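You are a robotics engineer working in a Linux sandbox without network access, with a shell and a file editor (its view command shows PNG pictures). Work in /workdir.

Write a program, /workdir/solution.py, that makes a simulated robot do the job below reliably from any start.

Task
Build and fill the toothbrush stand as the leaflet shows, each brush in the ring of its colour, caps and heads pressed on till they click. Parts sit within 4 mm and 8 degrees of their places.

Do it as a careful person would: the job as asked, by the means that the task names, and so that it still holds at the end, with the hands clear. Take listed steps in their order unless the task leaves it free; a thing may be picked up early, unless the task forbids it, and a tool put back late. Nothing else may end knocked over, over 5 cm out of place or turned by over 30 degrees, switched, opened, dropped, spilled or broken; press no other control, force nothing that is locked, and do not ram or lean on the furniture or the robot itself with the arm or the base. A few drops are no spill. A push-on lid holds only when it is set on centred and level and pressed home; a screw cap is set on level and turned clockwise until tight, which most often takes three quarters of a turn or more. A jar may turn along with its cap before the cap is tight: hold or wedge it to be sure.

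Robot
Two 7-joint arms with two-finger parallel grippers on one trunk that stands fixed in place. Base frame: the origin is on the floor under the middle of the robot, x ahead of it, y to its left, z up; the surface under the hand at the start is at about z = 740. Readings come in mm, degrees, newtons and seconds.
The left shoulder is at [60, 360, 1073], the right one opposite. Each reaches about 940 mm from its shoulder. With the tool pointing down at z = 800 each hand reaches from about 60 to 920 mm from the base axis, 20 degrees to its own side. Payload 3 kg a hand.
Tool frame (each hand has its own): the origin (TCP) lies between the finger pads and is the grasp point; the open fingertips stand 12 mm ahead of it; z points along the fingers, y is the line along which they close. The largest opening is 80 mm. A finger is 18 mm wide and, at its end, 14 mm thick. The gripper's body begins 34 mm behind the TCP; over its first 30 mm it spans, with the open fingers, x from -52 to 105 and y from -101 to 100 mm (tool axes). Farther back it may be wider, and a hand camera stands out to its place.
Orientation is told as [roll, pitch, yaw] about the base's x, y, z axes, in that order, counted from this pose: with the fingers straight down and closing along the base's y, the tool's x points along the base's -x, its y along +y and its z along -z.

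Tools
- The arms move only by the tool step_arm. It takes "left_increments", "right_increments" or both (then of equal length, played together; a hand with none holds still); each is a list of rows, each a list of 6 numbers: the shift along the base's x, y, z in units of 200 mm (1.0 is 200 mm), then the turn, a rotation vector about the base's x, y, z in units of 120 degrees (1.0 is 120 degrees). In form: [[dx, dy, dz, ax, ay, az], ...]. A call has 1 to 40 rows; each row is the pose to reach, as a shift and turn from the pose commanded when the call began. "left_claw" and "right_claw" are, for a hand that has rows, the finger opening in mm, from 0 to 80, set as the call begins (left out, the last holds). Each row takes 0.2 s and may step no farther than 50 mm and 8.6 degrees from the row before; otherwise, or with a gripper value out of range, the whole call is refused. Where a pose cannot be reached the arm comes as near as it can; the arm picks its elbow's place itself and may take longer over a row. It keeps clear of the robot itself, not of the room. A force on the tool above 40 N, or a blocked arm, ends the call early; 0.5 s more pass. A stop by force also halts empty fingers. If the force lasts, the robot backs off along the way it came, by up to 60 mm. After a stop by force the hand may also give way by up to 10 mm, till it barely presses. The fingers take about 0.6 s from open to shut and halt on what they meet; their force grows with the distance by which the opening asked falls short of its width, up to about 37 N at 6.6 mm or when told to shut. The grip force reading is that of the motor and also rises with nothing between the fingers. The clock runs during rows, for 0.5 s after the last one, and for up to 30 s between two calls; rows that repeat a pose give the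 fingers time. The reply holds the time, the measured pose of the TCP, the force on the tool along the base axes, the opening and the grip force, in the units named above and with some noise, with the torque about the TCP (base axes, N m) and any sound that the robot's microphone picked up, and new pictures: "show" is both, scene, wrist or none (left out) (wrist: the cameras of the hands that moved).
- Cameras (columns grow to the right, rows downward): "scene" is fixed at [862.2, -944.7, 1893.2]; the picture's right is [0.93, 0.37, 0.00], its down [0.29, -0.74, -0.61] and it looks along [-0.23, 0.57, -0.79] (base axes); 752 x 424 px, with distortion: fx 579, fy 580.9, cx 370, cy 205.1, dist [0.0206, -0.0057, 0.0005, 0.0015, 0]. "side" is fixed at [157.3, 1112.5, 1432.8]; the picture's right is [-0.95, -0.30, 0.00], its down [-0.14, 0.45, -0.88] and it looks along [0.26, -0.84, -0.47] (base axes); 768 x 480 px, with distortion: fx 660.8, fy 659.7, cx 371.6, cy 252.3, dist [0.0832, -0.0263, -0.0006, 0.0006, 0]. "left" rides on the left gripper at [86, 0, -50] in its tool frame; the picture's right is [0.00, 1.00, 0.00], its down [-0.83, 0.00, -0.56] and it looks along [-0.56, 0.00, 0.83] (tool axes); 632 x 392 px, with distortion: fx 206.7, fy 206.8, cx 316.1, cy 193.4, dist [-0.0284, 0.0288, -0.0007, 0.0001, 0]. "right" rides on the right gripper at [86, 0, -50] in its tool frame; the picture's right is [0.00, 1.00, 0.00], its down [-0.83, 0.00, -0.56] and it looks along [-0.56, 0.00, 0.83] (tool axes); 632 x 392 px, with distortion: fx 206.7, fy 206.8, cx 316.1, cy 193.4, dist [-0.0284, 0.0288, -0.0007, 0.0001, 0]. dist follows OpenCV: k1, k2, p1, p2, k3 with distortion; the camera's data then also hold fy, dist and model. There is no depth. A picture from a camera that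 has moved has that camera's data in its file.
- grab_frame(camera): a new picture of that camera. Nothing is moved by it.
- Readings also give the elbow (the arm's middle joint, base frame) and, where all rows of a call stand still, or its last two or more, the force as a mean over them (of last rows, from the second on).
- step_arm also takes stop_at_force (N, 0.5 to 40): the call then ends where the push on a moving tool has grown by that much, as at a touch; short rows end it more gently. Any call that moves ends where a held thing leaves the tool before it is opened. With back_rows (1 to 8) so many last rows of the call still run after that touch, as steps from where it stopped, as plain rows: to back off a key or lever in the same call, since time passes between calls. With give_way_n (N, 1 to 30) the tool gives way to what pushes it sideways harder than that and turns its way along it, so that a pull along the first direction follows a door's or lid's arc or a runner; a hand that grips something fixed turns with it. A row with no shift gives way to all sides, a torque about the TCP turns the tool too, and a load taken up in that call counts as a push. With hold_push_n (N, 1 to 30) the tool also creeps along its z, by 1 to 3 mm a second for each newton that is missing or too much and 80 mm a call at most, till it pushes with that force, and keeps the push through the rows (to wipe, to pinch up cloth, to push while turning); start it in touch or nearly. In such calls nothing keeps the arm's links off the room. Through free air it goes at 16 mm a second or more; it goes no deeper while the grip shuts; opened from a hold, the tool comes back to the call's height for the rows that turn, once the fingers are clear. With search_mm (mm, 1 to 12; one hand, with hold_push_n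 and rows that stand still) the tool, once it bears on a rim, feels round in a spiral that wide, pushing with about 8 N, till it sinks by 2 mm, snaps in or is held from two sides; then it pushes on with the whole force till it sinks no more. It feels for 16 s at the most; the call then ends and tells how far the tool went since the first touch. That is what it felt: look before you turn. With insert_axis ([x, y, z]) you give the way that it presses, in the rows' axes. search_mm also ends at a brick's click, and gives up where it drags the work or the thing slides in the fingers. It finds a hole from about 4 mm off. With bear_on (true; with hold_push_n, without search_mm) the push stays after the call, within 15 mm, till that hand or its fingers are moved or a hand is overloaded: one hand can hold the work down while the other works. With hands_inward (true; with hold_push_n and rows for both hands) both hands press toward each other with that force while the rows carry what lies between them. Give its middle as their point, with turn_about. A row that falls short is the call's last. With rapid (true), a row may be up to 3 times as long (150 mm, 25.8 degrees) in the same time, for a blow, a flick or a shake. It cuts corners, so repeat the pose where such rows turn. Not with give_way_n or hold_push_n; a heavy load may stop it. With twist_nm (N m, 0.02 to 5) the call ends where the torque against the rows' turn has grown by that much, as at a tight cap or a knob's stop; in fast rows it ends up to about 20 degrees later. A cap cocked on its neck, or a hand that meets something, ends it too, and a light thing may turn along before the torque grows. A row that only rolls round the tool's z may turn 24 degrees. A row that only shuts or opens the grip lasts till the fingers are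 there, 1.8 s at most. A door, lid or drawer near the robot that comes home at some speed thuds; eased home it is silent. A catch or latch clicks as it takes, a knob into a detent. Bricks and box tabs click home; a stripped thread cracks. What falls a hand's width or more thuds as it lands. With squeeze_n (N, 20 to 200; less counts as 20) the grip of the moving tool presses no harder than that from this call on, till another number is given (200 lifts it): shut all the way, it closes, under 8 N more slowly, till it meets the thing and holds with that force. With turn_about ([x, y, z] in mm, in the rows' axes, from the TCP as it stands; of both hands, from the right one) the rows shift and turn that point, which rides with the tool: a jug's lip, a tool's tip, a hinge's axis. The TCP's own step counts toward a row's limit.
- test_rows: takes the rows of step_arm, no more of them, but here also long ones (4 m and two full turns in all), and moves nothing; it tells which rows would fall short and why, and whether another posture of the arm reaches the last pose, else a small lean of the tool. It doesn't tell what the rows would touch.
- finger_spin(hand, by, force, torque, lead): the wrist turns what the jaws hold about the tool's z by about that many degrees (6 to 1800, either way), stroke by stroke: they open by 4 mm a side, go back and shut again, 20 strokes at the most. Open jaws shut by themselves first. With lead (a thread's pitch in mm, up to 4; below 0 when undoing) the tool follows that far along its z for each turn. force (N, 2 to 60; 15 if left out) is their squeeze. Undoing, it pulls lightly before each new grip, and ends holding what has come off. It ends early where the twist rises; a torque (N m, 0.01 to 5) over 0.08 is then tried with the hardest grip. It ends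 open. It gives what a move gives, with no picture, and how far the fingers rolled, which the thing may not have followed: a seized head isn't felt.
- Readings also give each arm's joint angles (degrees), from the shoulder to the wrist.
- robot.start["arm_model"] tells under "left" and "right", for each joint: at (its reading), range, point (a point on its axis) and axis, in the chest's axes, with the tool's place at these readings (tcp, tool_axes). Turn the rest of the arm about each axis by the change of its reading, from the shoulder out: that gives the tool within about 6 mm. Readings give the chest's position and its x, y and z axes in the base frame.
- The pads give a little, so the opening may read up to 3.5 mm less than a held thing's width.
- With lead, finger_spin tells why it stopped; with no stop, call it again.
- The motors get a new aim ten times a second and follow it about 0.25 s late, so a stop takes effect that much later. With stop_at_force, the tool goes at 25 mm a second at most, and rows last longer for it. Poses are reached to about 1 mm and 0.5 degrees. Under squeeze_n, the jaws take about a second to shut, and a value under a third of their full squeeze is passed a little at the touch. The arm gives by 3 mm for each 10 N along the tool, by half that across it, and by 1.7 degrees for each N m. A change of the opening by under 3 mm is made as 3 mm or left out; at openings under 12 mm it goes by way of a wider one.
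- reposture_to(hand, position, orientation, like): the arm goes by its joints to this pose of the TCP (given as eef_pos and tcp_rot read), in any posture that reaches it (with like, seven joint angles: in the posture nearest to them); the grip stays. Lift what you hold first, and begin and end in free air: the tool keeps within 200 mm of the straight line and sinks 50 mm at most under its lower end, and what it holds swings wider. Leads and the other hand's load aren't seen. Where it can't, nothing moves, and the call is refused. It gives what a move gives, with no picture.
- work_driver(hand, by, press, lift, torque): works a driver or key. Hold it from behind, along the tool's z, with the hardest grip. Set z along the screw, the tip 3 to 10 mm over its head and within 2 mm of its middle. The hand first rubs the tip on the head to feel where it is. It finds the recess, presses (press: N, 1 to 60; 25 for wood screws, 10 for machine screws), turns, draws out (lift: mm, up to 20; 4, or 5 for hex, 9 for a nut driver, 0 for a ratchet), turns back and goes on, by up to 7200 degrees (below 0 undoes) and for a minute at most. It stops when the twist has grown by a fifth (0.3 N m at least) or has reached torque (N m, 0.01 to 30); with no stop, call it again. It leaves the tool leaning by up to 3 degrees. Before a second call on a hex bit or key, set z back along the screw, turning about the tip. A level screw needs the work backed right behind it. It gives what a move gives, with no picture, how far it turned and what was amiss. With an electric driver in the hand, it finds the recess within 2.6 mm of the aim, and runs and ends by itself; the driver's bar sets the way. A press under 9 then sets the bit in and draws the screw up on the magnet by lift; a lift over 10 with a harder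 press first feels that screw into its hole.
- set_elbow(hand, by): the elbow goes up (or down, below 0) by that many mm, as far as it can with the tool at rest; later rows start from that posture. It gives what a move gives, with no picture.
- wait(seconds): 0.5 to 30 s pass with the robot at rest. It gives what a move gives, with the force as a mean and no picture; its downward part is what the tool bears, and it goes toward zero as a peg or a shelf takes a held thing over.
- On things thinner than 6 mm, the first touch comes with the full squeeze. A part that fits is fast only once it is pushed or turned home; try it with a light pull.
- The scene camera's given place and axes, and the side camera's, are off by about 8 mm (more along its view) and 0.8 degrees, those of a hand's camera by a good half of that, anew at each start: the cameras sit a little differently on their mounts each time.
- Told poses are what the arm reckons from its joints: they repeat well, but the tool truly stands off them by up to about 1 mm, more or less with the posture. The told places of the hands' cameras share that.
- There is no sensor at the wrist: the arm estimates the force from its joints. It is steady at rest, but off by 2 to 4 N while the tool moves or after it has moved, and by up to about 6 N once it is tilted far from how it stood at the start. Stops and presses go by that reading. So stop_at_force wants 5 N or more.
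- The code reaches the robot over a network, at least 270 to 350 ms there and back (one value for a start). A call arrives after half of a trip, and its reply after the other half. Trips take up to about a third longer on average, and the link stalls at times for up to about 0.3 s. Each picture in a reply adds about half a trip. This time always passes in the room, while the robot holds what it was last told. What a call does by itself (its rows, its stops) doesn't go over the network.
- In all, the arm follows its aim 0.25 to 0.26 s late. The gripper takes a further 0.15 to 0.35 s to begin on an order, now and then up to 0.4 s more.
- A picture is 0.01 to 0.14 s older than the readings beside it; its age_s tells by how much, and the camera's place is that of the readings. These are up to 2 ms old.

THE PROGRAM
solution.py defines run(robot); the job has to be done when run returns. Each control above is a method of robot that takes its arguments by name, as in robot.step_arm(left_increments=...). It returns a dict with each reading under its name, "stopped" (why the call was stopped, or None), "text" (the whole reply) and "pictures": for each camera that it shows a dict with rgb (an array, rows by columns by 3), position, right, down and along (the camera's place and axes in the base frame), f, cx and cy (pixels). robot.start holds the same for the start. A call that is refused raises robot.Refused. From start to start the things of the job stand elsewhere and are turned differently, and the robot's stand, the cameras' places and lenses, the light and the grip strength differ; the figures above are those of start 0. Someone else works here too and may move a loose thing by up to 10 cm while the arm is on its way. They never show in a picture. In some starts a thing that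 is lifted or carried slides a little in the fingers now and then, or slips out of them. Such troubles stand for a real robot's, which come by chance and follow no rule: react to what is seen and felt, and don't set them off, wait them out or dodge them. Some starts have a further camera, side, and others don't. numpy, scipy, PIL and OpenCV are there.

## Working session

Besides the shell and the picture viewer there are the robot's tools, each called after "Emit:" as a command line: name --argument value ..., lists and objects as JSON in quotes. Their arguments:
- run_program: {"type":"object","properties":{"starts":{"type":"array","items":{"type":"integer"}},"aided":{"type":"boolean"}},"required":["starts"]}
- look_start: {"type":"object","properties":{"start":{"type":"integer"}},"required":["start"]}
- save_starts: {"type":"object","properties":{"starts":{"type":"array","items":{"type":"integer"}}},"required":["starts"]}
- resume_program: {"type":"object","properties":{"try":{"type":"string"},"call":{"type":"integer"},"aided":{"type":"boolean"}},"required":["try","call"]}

Start 0 reads:
t: 0.0
left_eef_pos: [641.4, 113.0, 1004.4]
left_tcp_rot: [0.0, 0.1, 0.0]
left_wrist_force: [0.0, 0.0, 0.0]
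left_moment: [0.0, 0.0, 0.0]
left_width: 79.9
left_grasp_force: 0.0
left_joint angles: [18.8, 18.0, 4.7, 104.5, -1.7, 57.7, 24.1]
left_elbow: [224.1, 297.0, 1348.0]
right_eef_pos: [530.2, -327.2, 1057.2]
right_tcp_rot: [0.0, 0.1, 0.0]
right_wrist_force: [0.0, 0.0, 0.0]
right_moment: [0.0, 0.0, 0.0]
right_width: 79.9
right_grasp_force: 0.1
right_joint angles: [-0.9, -12.1, 4.7, 134.3, 1.2, 57.8, 3.1]
right_elbow: [74.1, -353.0, 1398.9]
chest position: [0.1, -0.1, 1073.1]
chest axes: [[1.0, 0.0004, 0.0], [-0.0004, 1.0, 0.0], [0.0, 0.0, 1.0]]
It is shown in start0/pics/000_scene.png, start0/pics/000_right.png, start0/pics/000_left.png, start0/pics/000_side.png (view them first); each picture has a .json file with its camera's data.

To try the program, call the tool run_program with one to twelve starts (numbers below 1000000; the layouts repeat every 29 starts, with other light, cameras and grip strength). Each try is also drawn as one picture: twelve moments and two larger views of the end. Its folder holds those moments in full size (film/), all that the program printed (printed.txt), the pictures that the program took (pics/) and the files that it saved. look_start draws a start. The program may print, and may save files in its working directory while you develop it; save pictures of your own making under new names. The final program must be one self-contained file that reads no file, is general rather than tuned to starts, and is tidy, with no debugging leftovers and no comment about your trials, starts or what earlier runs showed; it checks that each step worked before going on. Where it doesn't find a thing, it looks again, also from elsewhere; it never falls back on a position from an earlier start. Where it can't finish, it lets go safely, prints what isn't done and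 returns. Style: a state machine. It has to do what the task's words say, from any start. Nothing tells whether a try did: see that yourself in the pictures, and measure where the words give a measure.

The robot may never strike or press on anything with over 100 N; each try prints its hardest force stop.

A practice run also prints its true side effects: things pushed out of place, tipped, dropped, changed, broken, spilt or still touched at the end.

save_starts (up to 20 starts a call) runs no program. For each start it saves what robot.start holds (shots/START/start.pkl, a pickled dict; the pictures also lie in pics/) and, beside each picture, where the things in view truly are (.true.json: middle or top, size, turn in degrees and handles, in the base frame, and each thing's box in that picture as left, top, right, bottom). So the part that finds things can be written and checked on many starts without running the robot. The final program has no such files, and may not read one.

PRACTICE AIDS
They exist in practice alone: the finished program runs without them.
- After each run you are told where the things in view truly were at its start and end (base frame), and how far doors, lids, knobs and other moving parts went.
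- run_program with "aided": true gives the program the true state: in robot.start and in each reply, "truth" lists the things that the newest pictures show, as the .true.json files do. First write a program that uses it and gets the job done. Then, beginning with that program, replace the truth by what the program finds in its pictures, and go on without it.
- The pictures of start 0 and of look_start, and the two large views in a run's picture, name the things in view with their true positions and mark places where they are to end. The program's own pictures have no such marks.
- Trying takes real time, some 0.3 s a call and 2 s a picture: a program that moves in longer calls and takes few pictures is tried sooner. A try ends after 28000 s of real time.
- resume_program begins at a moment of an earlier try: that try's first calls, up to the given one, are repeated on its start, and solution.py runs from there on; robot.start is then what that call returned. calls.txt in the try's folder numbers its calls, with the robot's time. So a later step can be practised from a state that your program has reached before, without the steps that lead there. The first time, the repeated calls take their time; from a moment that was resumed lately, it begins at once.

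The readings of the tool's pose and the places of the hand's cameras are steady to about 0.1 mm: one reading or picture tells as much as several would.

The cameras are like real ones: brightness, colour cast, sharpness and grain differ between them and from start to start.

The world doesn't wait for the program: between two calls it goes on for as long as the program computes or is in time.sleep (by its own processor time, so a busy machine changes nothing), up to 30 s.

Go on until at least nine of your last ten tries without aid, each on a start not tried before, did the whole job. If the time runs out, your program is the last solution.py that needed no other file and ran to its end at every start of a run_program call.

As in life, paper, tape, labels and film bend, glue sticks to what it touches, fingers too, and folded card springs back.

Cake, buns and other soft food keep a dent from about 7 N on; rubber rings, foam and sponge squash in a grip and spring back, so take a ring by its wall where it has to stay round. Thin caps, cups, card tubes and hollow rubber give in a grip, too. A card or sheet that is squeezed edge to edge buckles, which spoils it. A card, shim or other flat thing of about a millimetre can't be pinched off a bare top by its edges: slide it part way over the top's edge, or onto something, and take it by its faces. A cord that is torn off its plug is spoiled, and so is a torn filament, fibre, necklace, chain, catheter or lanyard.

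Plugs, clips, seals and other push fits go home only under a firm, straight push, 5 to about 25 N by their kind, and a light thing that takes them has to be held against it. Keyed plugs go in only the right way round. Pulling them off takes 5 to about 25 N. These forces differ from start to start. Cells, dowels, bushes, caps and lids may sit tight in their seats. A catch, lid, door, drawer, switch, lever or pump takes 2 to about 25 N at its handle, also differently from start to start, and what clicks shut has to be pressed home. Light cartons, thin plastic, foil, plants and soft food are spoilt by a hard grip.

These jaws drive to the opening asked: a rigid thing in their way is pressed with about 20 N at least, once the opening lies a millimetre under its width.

```bash
cd /workdir; ls -laR . | head -50; nproc; python3 -c "import numpy, scipy, cv2, PIL; print(numpy.__version__, scipy.__version__, cv2.__version__, PIL.__version__)"; python3 --version; cat start0/pics/*.json
```

```text
.:
total 16
drwxr-xr-x  4 agent agent 4096 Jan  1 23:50 .
drwxr-xr-x 22 root  root  4096 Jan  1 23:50 ..
drwxr-xr-x  2 agent agent 4096 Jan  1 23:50 pics
drwxr-xr-x  3 agent agent 4096 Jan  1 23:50 start0

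./pics:
total 8
drwxr-xr-x 2 agent agent 4096 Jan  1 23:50 .
drwxr-xr-x 4 agent agent 4096 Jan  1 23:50 ..

./start0:
total 12
drwxr-xr-x 3 agent agent 4096 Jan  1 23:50 .
drwxr-xr-x 4 agent agent 4096 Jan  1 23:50 ..
drwxr-xr-x 2 agent agent 4096 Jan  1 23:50 pics

./start0/pics:
total 1632
drwxr-xr-x 2 agent agent   4096 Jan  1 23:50 .
drwxr-xr-x 3 agent agent   4096 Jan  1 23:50 ..
-rw-r--r-- 1 agent agent    273 Jan  1  1970 000_left.json
-rw-r--r-- 1 agent agent 346110 Jan  1  1970 000_left.png
-rw-r--r-- 1 agent agent    275 Jan  1  1970 000_right.json
-rw-r--r-- 1 agent agent 384748 Jan  1  1970 000_right.png
-rw-r--r-- 1 agent agent    273 Jan  1  1970 000_scene.json
-rw-r--r-- 1 agent agent 385540 Jan  1  1970 000_scene.png
-rw-r--r-- 1 agent agent    276 Jan  1  1970 000_side.json
-rw-r--r-- 1 agent agent 522607 Jan  1  1970 000_side.png
2
2.3.5 1.16.1 4.12.0 12.3.0
Python 3.13.15
{"position": [554.4, 113.6, 1055.3], "right": [-0.0001, 1.0, -0.001], "down": [0.8282, 0.0006, 0.5605], "along": [0.5605, -0.0007, -0.8281], "f": 206.7, "cx": 316.1, "cy": 193.4, "fy": 206.8, "dist": [-0.0284, 0.0288, -0.0007, 0.0001, 0], "model": "radial", "age_s": 0.026}{"position": [442.4, -327.7, 1107.7], "right": [-0.0006, 1.0, -0.0014], "down": [0.8277, 0.0013, 0.5611], "along": [0.5611, -0.0009, -0.8277], "f": 206.7, "cx": 316.1, "cy": 193.4, "fy": 206.8, "dist": [-0.0284, 0.0288, -0.0007, 0.0001, 0], "model": "radial", "age_s": 0.041}{"position": [862.2, -944.7, 1893.2], "right": [0.9294, 0.3691, 0.0], "down": [0.2926, -0.7368, -0.6095], "along": [-0.225, 0.5665, -0.7928], "f": 579.0, "cx": 370.0, "cy": 205.1, "fy": 580.9, "dist": [0.0206, -0.0057, 0.0005, 0.0015, 0], "model": "radial", "age_s": 0.114}{"position": [157.3, 1112.5, 1432.8], "right": [-0.9538, -0.3004, 0.0], "down":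 [-0.1416, 0.4496, -0.882], "along": [0.2649, -0.8412, -0.4713], "f": 660.8, "cx": 371.6, "cy": 252.3, "fy": 659.7, "dist": [0.0832, -0.0263, -0.0006, 0.0006, 0], "model": "radial", "age_s": 0.083}
```

View /workdir/start0/pics/000_scene.png

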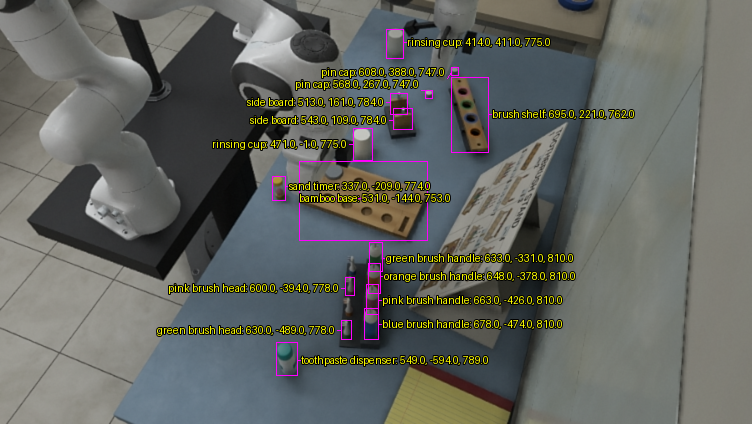

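View /workdir/start0/pics/000_right.png

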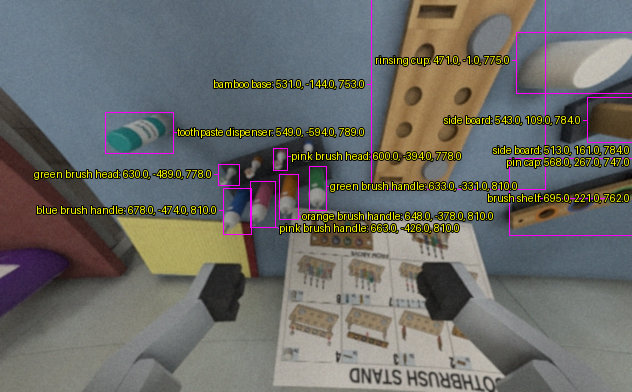

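View /workdir/start0/pics/000_left.png

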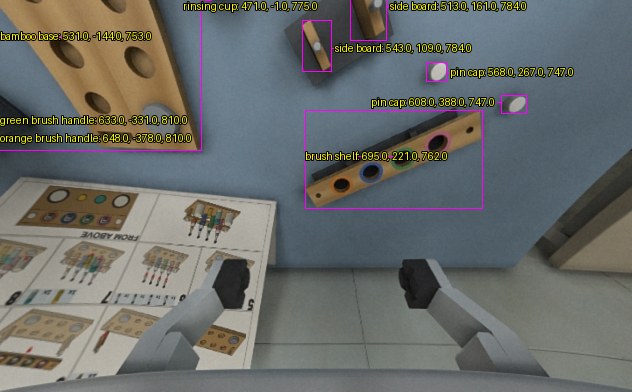

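View /workdir/start0/pics/000_side.png

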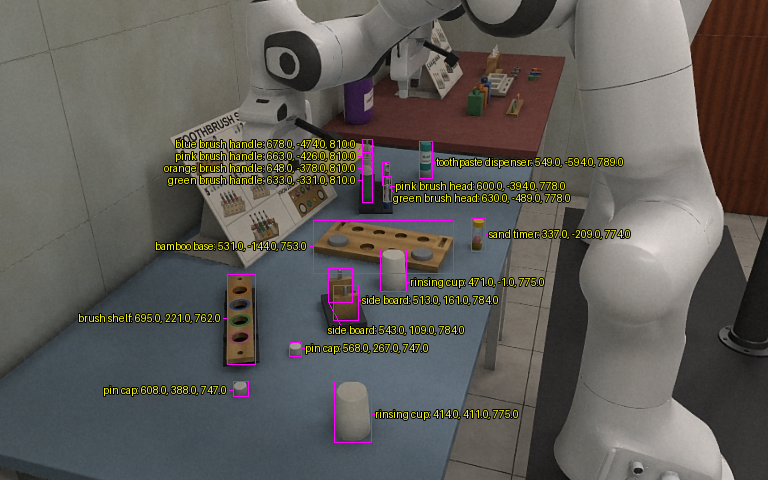

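Emit:
save_starts --starts '[0,1,2,3,4,5,6,7,8,9,10,11,12,13,14,15,16,17,18,19]'

```text
shots/0: start.pkl, pics/000_scene.true.json, pics/000_right.true.json, pics/000_left.true.json, pics/000_side.true.json
shots/1: start.pkl, pics/000_scene.true.json, pics/000_right.true.json, pics/000_left.true.json, pics/000_side.true.json
shots/2: start.pkl, pics/000_scene.true.json, pics/000_right.true.json, pics/000_left.true.json, pics/000_side.true.json
shots/3: start.pkl, pics/000_scene.true.json, pics/000_right.true.json, pics/000_left.true.json, pics/000_side.true.json
shots/4: start.pkl, pics/000_scene.true.json, pics/000_right.true.json, pics/000_left.true.json, pics/000_side.true.json
shots/5: start.pkl, pics/000_scene.true.json, pics/000_right.true.json, pics/000_left.true.json, pics/000_side.true.json
shots/6: start.pkl, pics/000_scene.true.json, pics/000_right.true.json, pics/000_left.true.json, pics/000_side.true.json
shots/7: start.pkl, pics/000_scene.true.json, pics/000_right.true.json, pics/000_left.true.json, pics/000_side.true.json
shots/8: start.pkl, pics/000_scene.true.json, pics/000_right.true.json, pics/000_left.true.json, pics/000_side.true.json
shots/9: start.pkl, pics/000_scene.true.json, pics/000_right.true.json, pics/000_left.true.json, pics/000_side.true.json
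shots/10: start.pkl, pics/000_scene.true.json, pics/000_right.true.json, pics/000_left.true.json, pics/000_side.true.json
shots/11: start.pkl, pics/000_scene.true.json, pics/000_right.true.json, pics/000_left.true.json, pics/000_side.true.json
shots/12: start.pkl, pics/000_scene.true.json, pics/000_right.true.json, pics/000_left.true.json, pics/000_side.true.json
shots/13: start.pkl, pics/000_scene.true.json, pics/000_right.true.json, pics/000_left.true.json, pics/000_side.true.json
shots/14: start.pkl, pics/000_scene.true.json, pics/000_right.true.json, pics/000_left.true.json, pics/000_side.true.json
shots/15: start.pkl, pics/000_scene.true.json, pics/000_right.true.json, pics/000_left.true.json, pics/000_side.true.json
shots/16: start.pkl, pics/000_scene.true.json, pics/000_right.true.json, pics/000_left.true.json, pics/000_side.true.json
shots/17: start.pkl, pics/000_scene.true.json, pics/000_right.true.json, pics/000_left.true.json, pics/000_side.true.json
shots/18: start.pkl, pics/000_scene.true.json, pics/000_right.true.json, pics/000_left.true.json, pics/000_side.true.json
shots/19: start.pkl, pics/000_scene.true.json, pics/000_right.true.json, pics/000_left.true.json, pics/000_side.true.json
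```

```bash
cd /workdir; ls -la shots/0 shots/0/pics; cat shots/0/pics/000_scene.true.json; echo; python3 -c "
import pickle
d=pickle.load(open('shots/0/start.pkl','rb'))
for k,v in d.items():
    if k=='pictures':
        for c,p in v.items(): print(c,{a:(b if a!='rgb' else b.shape) for a,b in p.items()})
    else: print(k,':',v)
"
```

```text
shots/0:
total 3484
drwxr-xr-x  3 agent agent    4096 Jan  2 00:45 .
drwxr-xr-x 22 agent agent    4096 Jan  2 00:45 ..
drwxr-xr-x  2 agent agent    4096 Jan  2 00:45 pics
-rw-r--r--  1 agent agent 3554331 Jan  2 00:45 start.pkl

shots/0/pics:
total 1636
drwxr-xr-x 2 agent agent   4096 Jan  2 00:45 .
drwxr-xr-x 3 agent agent   4096 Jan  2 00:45 ..
-rw-r--r-- 1 agent agent    273 Jan  1  1970 000_left.json
-rw-r--r-- 1 agent agent 347282 Jan  1  1970 000_left.png
-rw-r--r-- 1 agent agent   2587 Jan  1  1970 000_left.true.json
-rw-r--r-- 1 agent agent    275 Jan  1  1970 000_right.json
-rw-r--r-- 1 agent agent 385421 Jan  1  1970 000_right.png
-rw-r--r-- 1 agent agent   2706 Jan  1  1970 000_right.true.json
-rw-r--r-- 1 agent agent    273 Jan  1  1970 000_scene.json
-rw-r--r-- 1 agent agent 370544 Jan  1  1970 000_scene.png
-rw-r--r-- 1 agent agent   2789 Jan  1  1970 000_scene.true.json
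-rw-r--r-- 1 agent agent    276 Jan  1  1970 000_side.json
-rw-r--r-- 1 agent agent 524193 Jan  1  1970 000_side.png
-rw-r--r-- 1 agent agent   2797 Jan  1  1970 000_side.true.json
{"time_s": 0.0, "things": [{"name": "bamboo base", "centre": [531.0, -144.0, 753.0], "size": [280.0, 144.0, 27.0], "yaw": 178.0, "tilt": 0, "foot_top_z": [740.0, 767.0], "box": [299, 161, 427, 240]}, {"name": "side board", "centre": [513.0, 161.0, 784.0], "size": [10.0, 44.0, 78.0], "yaw": -60.0, "tilt": 0, "foot_top_z": [745.0, 823.0], "box": [390, 93, 407, 114]}, {"name": "rinsing cup", "centre": [414.0, 411.0, 775.0], "size": [54.0, 54.0, 70.0], "yaw": 20.0, "tilt": 0, "foot_top_z": [740.0, 810.0], "box": [386, 29, 403, 58]}, {"name": "side board", "centre": [543.0, 109.0, 784.0], "size": [10.0, 44.0, 78.0], "yaw": -60.0, "tilt": 0, "foot_top_z": [745.0, 823.0], "box": [393, 108, 412, 129]}, {"name": "rinsing cup", "centre": [471.0, -1.0, 775.0], "size": [54.0, 54.0, 70.0], "yaw": -146.0, "tilt": 0, "foot_top_z": [740.0, 810.0], "box": [353, 128, 372, 160]}, {"name": "brush shelf", "centre": [695.0, 221.0, 762.0], "size": [272.0, 44.0, 10.0], "yaw": -62.0, "tilt": 0, "foot_top_z": [757.0, 767.0], "box": [451, 77, 488, 152]}, {"name": "pink brush handle", "centre": [663.0, -426.0, 810.0], "size": [26.0, 26.0, 128.0], "yaw": -72.0, "tilt": 0, "foot_top_z": [746.0, 874.0], "box": [366, 284, 378, 314]}, {"name": "green brush handle", "centre": [633.0, -331.0, 810.0], "size": [26.0, 26.0, 128.0], "yaw": -72.0, "tilt": 0, "foot_top_z": [746.0, 874.0], "box": [369, 242, 382, 271]}, {"name": "blue brush handle", "centre": [678.0, -474.0, 810.0], "size": [26.0, 26.0, 128.0], "yaw": -72.0, "tilt": 0, "foot_top_z": [746.0, 874.0], "box": [364, 308, 378, 339]}, {"name": "orange brush handle", "centre":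 [648.0, -378.0, 810.0], "size": [26.0, 26.0, 128.0], "yaw": -72.0, "tilt": 0, "foot_top_z": [746.0, 874.0], "box": [368, 263, 380, 293]}, {"name": "toothpaste dispenser", "centre": [549.0, -594.0, 789.0], "size": [31.0, 31.0, 98.0], "yaw": -152.0, "tilt": 0, "foot_top_z": [740.0, 838.0], "box": [276, 342, 297, 375]}, {"name": "sand timer", "centre": [337.0, -209.0, 774.0], "size": [24.0, 24.0, 68.0], "yaw": 138.0, "tilt": 0, "foot_top_z": [740.0, 808.0], "box": [272, 176, 285, 200]}, {"name": "pin cap", "centre": [608.0, 388.0, 747.0], "size": [20.0, 20.0, 14.0], "yaw": 129.0, "tilt": 0, "foot_top_z": [740.0, 754.0], "box": [451, 67, 458, 75]}, {"name": "pin cap", "centre": [568.0, 267.0, 747.0], "size": [20.0, 20.0, 14.0], "yaw": -47.0, "tilt": 0, "foot_top_z": [740.0, 754.0], "box": [425, 90, 432, 98]}, {"name": "pink brush head", "centre": [600.0, -394.0, 778.0], "size": [15.0, 18.0, 64.0], "yaw": -72.0, "tilt": 0, "foot_top_z": [746.0, 809.0], "box": [345, 277, 354, 295]}, {"name": "green brush head", "centre": [630.0, -489.0, 778.0], "size": [15.0, 18.0, 64.0], "yaw": -72.0, "tilt": 0, "foot_top_z": [746.0, 809.0], "box": [341, 320, 351, 339]}]}
stopped : None
text : t: 0.0
left_eef_pos: [641.4, 113.0, 1004.4]
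left_tcp_rot: [0.0, 0.1, 0.0]
left_wrist_force: [0.0, 0.0, 0.0]
left_moment: [0.0, 0.0, 0.0]
left_width: 79.9
left_grasp_force: 0.0
left_joint angles: [18.8, 18.0, 4.7, 104.5, -1.7, 57.7, 24.1]
left_elbow: [224.1, 297.0, 1348.0]
right_eef_pos: [530.2, -327.2, 1057.2]
right_tcp_rot: [0.0, 0.1, 0.0]
right_wrist_force: [0.0, 0.0, 0.0]
right_moment: [0.0, 0.0, 0.0]
right_width: 79.9
right_grasp_force: 0.1
right_joint angles: [-0.9, -12.1, 4.7, 134.3, 1.2, 57.8, 3.1]
right_elbow: [74.1, -353.0, 1398.9]
chest position: [0.1, -0.1, 1073.1]
chest axes: [[1.0, 0.0004, 0.0], [-0.0004, 1.0, 0.0], [0.0, 0.0, 1.0]]
t : 0.0
left_eef_pos : [641.4, 113.0, 1004.4]
left_tcp_rot : [0.0, 0.1, 0.0]
left_wrist_force : [0.0, 0.0, 0.0]
left_moment : [0.0, 0.0, 0.0]
left_width : 79.9
left_grasp_force : 0.0
left_joint angles : [18.8, 18.0, 4.7, 104.5, -1.7, 57.7, 24.1]
left_elbow : [224.1, 297.0, 1348.0]
right_eef_pos : [530.2, -327.2, 1057.2]
right_tcp_rot : [0.0, 0.1, 0.0]
right_wrist_force : [0.0, 0.0, 0.0]
right_moment : [0.0, 0.0, 0.0]
right_width : 79.9
right_grasp_force : 0.1
right_joint angles : [-0.9, -12.1, 4.7, 134.3, 1.2, 57.8, 3.1]
right_elbow : [74.1, -353.0, 1398.9]
chest position : [0.1, -0.1, 1073.1]
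chest axes : [[1.0, 0.0004, 0.0], [-0.0004, 1.0, 0.0], [0.0, 0.0, 1.0]]
scene {'position': array([ 862.2, -944.7, 1893.2]), 'right': array([0.9294, 0.3691, 0.    ]), 'down': array([ 0.2926, -0.7368, -0.6095]), 'along': array([-0.225 ,  0.5665, -0.7928]), 'f': 579.0, 'cx': 370.0, 'cy': 205.1, 'fy': 580.9, 'dist': array([ 0.0206, -0.0057,  0.0005,  0.0015,  0.    ]), 'model': 'radial', 'age_s': 0.114, 'rgb': (424, 752, 3)}
right {'position': array([ 442.4, -327.7, 1107.7]), 'right': array([-6.0e-04,  1.0e+00, -1.4e-03]), 'down': array([0.8277, 0.0013, 0.5611]), 'along': array([ 0.5611, -0.0009, -0.8277]), 'f': 206.7, 'cx': 316.1, 'cy': 193.4, 'fy': 206.8, 'dist': array([-0.0284,  0.0288, -0.0007,  0.0001,  0.    ]), 'model': 'radial', 'age_s': 0.041, 'rgb': (392, 632, 3)}
left {'position': array([ 554.4,  113.6, 1055.3]), 'right': array([-1.e-04,  1.e+00, -1.e-03]), 'down': array([8.282e-01, 6.000e-04, 5.605e-01]), 'along': array([ 5.605e-01, -7.000e-04, -8.281e-01]), 'f': 206.7, 'cx': 316.1, 'cy': 193.4, 'fy': 206.8, 'dist': array([-0.0284,  0.0288, -0.0007,  0.0001,  0.    ]), 'model': 'radial', 'age_s': 0.026, 'rgb': (392, 632, 3)}
side {'position': array([ 157.3, 1112.5, 1432.8]), 'right': array([-0.9538, -0.3004,  0.    ]), 'down': array([-0.1416,  0.4496, -0.882 ]), 'along': array([ 0.2649, -0.8412, -0.4713]), 'f': 660.8, 'cx': 371.6, 'cy': 252.3, 'fy': 659.7, 'dist': array([ 0.0832, -0.0263, -0.0006,  0.0006,  0.    ]), 'model': 'radial', 'age_s': 0.083, 'rgb': (480, 768, 3)}
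arm_model : {'left': {'at': [18.8, 18.02, 4.65, 104.49, -1.7, 57.66, 24.07], 'range': [[-164.0, 164.0], [-99.0, 99.0], [-164.0, 164.0], [6.0, 174.0], [-164.0, 164.0], [-33.0, 179.0], [-209.0, 119.0]], 'point': [[60.0, 360.0, 0.0], [60.0, 360.0, 0.0], [152.5, 328.5, 300.5], [224.4, 297.0, 275.1], [561.5, 148.6, 138.7], [561.5, 148.6, 138.7], [641.6, 112.7, 31.5]], 'axis': [[0.0, 0.0, -1.0], [0.3222, 0.9467, 0.0], [-0.2928, 0.0997, -0.951], [0.3942, 0.9187, -0.0251], [-0.7701, 0.3451, 0.5365], [0.4089, 0.9126, -0.0001], [0.0017, -0.0006, 1.0]], 'slides': [False, False, False, False, False, False, False], 'tcp': [641.5, 112.8, -68.5], 'tool_axes': [[-1.0, 0.0012, 0.0017], [0.0012, 1.0, 0.0006], [-0.0017, 0.0006, -1.0]]}, 'right': {'at': [-0.9, -12.13, 4.69, 134.32, 1.19, 57.85, 3.11], 'range': [[-164.0, 164.0], [-99.0, 99.0], [-164.0, 164.0], [6.0, 174.0], [-164.0, 164.0], [-33.0, 179.0], [-209.0, 119.0]], 'point': [[60.0, -360.0, 0.0], [60.0, -360.0, 0.0], [-6.4, -359.0, 308.9], [74.1, -353.5, 326.2], [442.3, -332.1, 191.3], [442.3, -332.1, 191.3], [530.1, -327.3, 84.1]], 'axis': [[0.0, 0.0, 1.0], [0.0156, 0.9999, 0.0], [-0.2101, 0.0033, 0.9777], [-0.0643, 0.9978, -0.0172], [0.8448, 0.0453, -0.5332], [-0.0533, 0.9986, 0.0003], [-0.0013, 0.0003, -1.0]], 'slides': [False, False, False, False, False, False, False], 'tcp': [529.9, -327.3, -15.9], 'tool_axes': [[-1.0, 0.0009, 0.0013], [0.0009, 1.0, 0.0003], [-0.0013, 0.0003, -1.0]]}}
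```

Emit:
save_starts --starts '[20,21,22,23,24,25,26,27,28]'

```text
shots/20: start.pkl, pics/000_scene.true.json, pics/000_right.true.json, pics/000_left.true.json, pics/000_side.true.json
shots/21: start.pkl, pics/000_scene.true.json, pics/000_right.true.json, pics/000_left.true.json, pics/000_side.true.json
shots/22: start.pkl, pics/000_scene.true.json, pics/000_right.true.json, pics/000_left.true.json, pics/000_side.true.json
shots/23: start.pkl, pics/000_scene.true.json, pics/000_right.true.json, pics/000_left.true.json, pics/000_side.true.json
shots/24: start.pkl, pics/000_scene.true.json, pics/000_right.true.json, pics/000_left.true.json, pics/000_side.true.json
shots/25: start.pkl, pics/000_scene.true.json, pics/000_right.true.json, pics/000_left.true.json, pics/000_side.true.json
shots/26: start.pkl, pics/000_scene.true.json, pics/000_right.true.json, pics/000_left.true.json, pics/000_side.true.json
shots/27: start.pkl, pics/000_scene.true.json, pics/000_right.true.json, pics/000_left.true.json, pics/000_side.true.json
shots/28: start.pkl, pics/000_scene.true.json, pics/000_right.true.json, pics/000_left.true.json, pics/000_side.true.json
```

```bash
cd /workdir; mkdir -p w; cat > w/mont.py <<'E'
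import pickle, numpy as np, cv2, sys
def load(s): return pickle.load(open(f'/workdir/shots/{s}/start.pkl','rb'))
for g in range(0,29,6):
    ims=[]
    for s in range(g,min(g+6,29)):
        d=load(s); im=d['pictures']['scene']['rgb'][:,:,::-1].copy()
        im=cv2.resize(im,(752,424))
        cv2.putText(im,str(s)+' '+str(list(d['pictures'].keys())),(5,20),0,0.6,(0,255,255),2)
        ims.append(im)
    while len(ims)<6: ims.append(np.zeros_like(ims[0]))
    cv2.imwrite(f'w/m{g}.png',np.vstack([np.hstack(ims[i:i+2]) for i in (0,2,4)]))
for s in range(29):
    d=load(s)
    print(s,d['left_eef_pos'],d['right_eef_pos'],d['chest position'],[(c,p['rgb'].shape,p['f']) for c,p in d['pictures'].items()],d['pictures']['scene']['position'])
E
python3 w/mont.py
```

```text
0 [641.4, 113.0, 1004.4] [530.2, -327.2, 1057.2] [0.1, -0.1, 1073.1] [('scene', (424, 752, 3), 579.0), ('right', (392, 632, 3), 206.7), ('left', (392, 632, 3), 206.7), ('side', (480, 768, 3), 660.8)] [ 862.2 -944.7 1893.2]
1 [485.1, 14.1, 1085.2] [521.8, -458.3, 997.6] [0.0, -0.0, 1073.0] [('scene', (424, 752, 3), 423.1), ('right', (392, 632, 3), 206.7), ('left', (392, 632, 3), 206.7), ('side', (480, 768, 3), 584.9)] [ 936.4 -483.2 1674.8]
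2 [406.2, 60.3, 1063.9] [485.2, -452.3, 1024.9] [0.0, -0.1, 1073.0] [('scene', (424, 752, 3), 400.8), ('right', (392, 632, 3), 206.7), ('left', (392, 632, 3), 206.7), ('side', (480, 768, 3), 537.6)] [ 675.6  687.  1411.2]
3 [574.8, 230.5, 1004.8] [603.4, -150.9, 1010.3] [0.0, 0.0, 1073.0] [('scene', (424, 752, 3), 396.8), ('right', (392, 632, 3), 206.7), ('left', (392, 632, 3), 206.7), ('side', (480, 768, 3), 660.8)] [ 902.7  728.1 1457.2]
4 [573.5, 121.2, 987.9] [502.9, -283.9, 985.9] [-0.0, 0.2, 1072.9] [('scene', (424, 752, 3), 527.5), ('right', (392, 632, 3), 206.7), ('left', (392, 632, 3), 206.7), ('side', (480, 768, 3), 517.4)] [ 336.1 -819.7 1358.7]
5 [567.5, 360.0, 1004.2] [593.3, -238.9, 1087.7] [0.1, -0.1, 1073.0] [('scene', (424, 752, 3), 579.0), ('right', (392, 632, 3), 206.7), ('left', (392, 632, 3), 206.7), ('side', (480, 768, 3), 593.8)] [ 936.8 1048.2 1698.5]
6 [669.3, 197.5, 1051.1] [545.0, -274.8, 1019.8] [0.1, -0.0, 1072.9] [('scene', (424, 752, 3), 418.0), ('right', (392, 632, 3), 206.7), ('left', (392, 632, 3), 206.7), ('side', (480, 768, 3), 660.8)] [ 341.9  769.3 1474.6]
7 [570.9, 185.1, 1046.9] [316.5, -692.4, 1035.7] [0.1, -0.1, 1073.0] [('scene', (424, 752, 3), 579.0), ('right', (392, 632, 3), 206.7), ('left', (392, 632, 3), 206.7), ('side', (480, 768, 3), 355.5)] [ 372.3 -788.2 1752.9]
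8 [529.8, 215.1, 1031.1] [586.2, -214.5, 1084.4] [0.0, -0.1, 1073.1] [('scene', (424, 752, 3), 490.7), ('right', (392, 632, 3), 206.7), ('left', (392, 632, 3), 206.7), ('side', (480, 768, 3), 461.0)] [ 977.   376.4 1708.7]
9 [650.3, 188.4, 1051.4] [528.8, -390.0, 1071.5] [0.0, -0.1, 1073.0] [('scene', (424, 752, 3), 579.0), ('right', (392, 632, 3), 206.7), ('left', (392, 632, 3), 206.7), ('side', (480, 768, 3), 660.8)] [ 156.6 -767.7 1557.8]
10 [654.3, 111.4, 1052.6] [291.1, -710.6, 991.5] [0.1, -0.0, 1072.9] [('scene', (424, 752, 3), 446.3), ('right', (392, 632, 3), 206.7), ('left', (392, 632, 3), 206.7), ('side', (480, 768, 3), 563.1)] [  425.1 -1001.2  1578.3]
11 [638.7, 240.2, 1065.5] [608.5, -276.7, 1054.8] [0.1, 0.1, 1073.1] [('scene', (424, 752, 3), 497.3), ('right', (392, 632, 3), 206.7), ('left', (392, 632, 3), 206.7), ('side', (480, 768, 3), 492.4)] [ 222.  -830.1 1453.1]
12 [554.8, 356.6, 1006.8] [502.9, -197.9, 1084.9] [-0.1, -0.1, 1073.0] [('scene', (424, 752, 3), 403.0), ('right', (392, 632, 3), 206.7), ('left', (392, 632, 3), 206.7), ('side', (480, 768, 3), 372.4)] [ 823.8 -462.2 1567.5]
13 [570.6, 252.3, 1056.9] [569.8, -261.6, 1017.7] [0.0, -0.0, 1073.2] [('scene', (424, 752, 3), 545.3), ('right', (392, 632, 3), 206.7), ('left', (392, 632, 3), 206.7), ('side', (480, 768, 3), 660.8)] [  95.7  738.9 1394.2]
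14 [587.5, 187.1, 1050.2] [463.5, -315.6, 998.0] [0.2, 0.1, 1072.9] [('scene', (424, 752, 3), 493.2), ('right', (392, 632, 3), 206.7), ('left', (392, 632, 3), 206.7), ('side', (480, 768, 3), 660.8)] [ 198.8  716.3 1481.7]
15 [482.2, 59.0, 994.3] [303.3, -702.8, 996.1] [0.1, 0.0, 1073.1] [('scene', (424, 752, 3), 579.0), ('right', (392, 632, 3), 206.7), ('left', (392, 632, 3), 206.7), ('side', (480, 768, 3), 651.2)] [ 217.2 -795.4 1684.3]
16 [575.2, 201.7, 1029.7] [599.1, -356.2, 1030.9] [-0.0, 0.0, 1073.0] [('scene', (424, 752, 3), 569.8), ('right', (392, 632, 3), 206.7), ('left', (392, 632, 3), 206.7), ('side', (480, 768, 3), 618.0)] [  96.4  812.5 1387.4]
17 [581.8, 280.8, 1078.9] [644.6, -207.2, 1010.0] [0.1, 0.1, 1073.0] [('scene', (424, 752, 3), 526.7), ('right', (392, 632, 3), 206.7), ('left', (392, 632, 3), 206.7), ('side', (480, 768, 3), 639.5)] [ 897.7 1034.1 1761.6]
18 [518.8, 300.8, 1070.7] [494.3, -164.9, 1084.1] [0.1, 0.2, 1073.1] [('scene', (424, 752, 3), 451.5), ('right', (392, 632, 3), 206.7), ('left', (392, 632, 3), 206.7), ('side', (480, 768, 3), 519.5)] [ 859.6  750.3 1660.4]
19 [648.1, 152.4, 1070.9] [567.0, -291.9, 1054.4] [0.0, 0.0, 1073.1] [('scene', (424, 752, 3), 425.1), ('right', (392, 632, 3), 206.7), ('left', (392, 632, 3), 206.7), ('side', (480, 768, 3), 660.8)] [ 955.4  374.4 1632.7]
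20 [625.2, 235.5, 1064.5] [474.1, -303.8, 1020.8] [-0.1, 0.0, 1073.1] [('scene', (424, 752, 3), 579.0), ('right', (392, 632, 3), 206.7), ('left', (392, 632, 3), 206.7), ('side', (480, 768, 3), 457.1)] [ 208.9  782.8 1381.1]
21 [477.4, 236.6, 1056.1] [615.5, -246.4, 1038.8] [0.0, 0.1, 1072.9] [('scene', (424, 752, 3), 436.5), ('right', (392, 632, 3), 206.7), ('left', (392, 632, 3), 206.7), ('side', (480, 768, 3), 514.7)] [ 553.   726.7 1605.5]
22 [561.6, 296.1, 1012.7] [574.0, -266.1, 989.9] [-0.0, -0.1, 1073.0] [('scene', (424, 752, 3), 408.4), ('right', (392, 632, 3), 206.7), ('left', (392, 632, 3), 206.7), ('side', (480, 768, 3), 660.8)] [ 802.3  599.9 1605.3]
23 [532.1, 194.9, 1056.0] [440.5, -744.4, 1020.4] [-0.1, 0.1, 1072.8] [('scene', (424, 752, 3), 579.0), ('right', (392, 632, 3), 206.7), ('left', (392, 632, 3), 206.7), ('side', (480, 768, 3), 548.6)] [  311.1 -1612.   2009.7]
24 [592.7, 232.8, 1042.5] [550.4, -292.4, 990.3] [0.0, 0.0, 1072.7] [('scene', (424, 752, 3), 390.0), ('right', (392, 632, 3), 206.7), ('left', (392, 632, 3), 206.7), ('side', (480, 768, 3), 660.8)] [ 889.1  532.9 1606. ]
25 [510.1, 151.0, 1057.8] [528.1, -246.8, 1080.2] [0.0, 0.1, 1073.2] [('scene', (424, 752, 3), 579.0), ('right', (392, 632, 3), 206.7), ('left', (392, 632, 3), 206.7), ('side', (480, 768, 3), 458.6)] [ -34.4  634.5 1442.7]
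26 [443.8, 270.9, 997.9] [633.7, -211.6, 1059.2] [0.2, -0.0, 1072.9] [('scene', (424, 752, 3), 436.8), ('right', (392, 632, 3), 206.7), ('left', (392, 632, 3), 206.7), ('side', (480, 768, 3), 573.8)] [ 523.   905.6 1424.6]
27 [521.0, 265.7, 998.9] [572.2, -256.9, 1079.1] [0.1, -0.0, 1073.0] [('scene', (424, 752, 3), 570.0), ('right', (392, 632, 3), 206.7), ('left', (392, 632, 3), 206.7), ('side', (480, 768, 3), 567.6)] [  29.5 -668.9 1386.9]
28 [632.0, 254.0, 986.7] [341.9, -671.3, 985.6] [-0.1, -0.0, 1073.0] [('scene', (424, 752, 3), 579.0), ('right', (392, 632, 3), 206.7), ('left', (392, 632, 3), 206.7), ('side', (480, 768, 3), 634.0)] [ 287.3 -726.6 1731.7]
```

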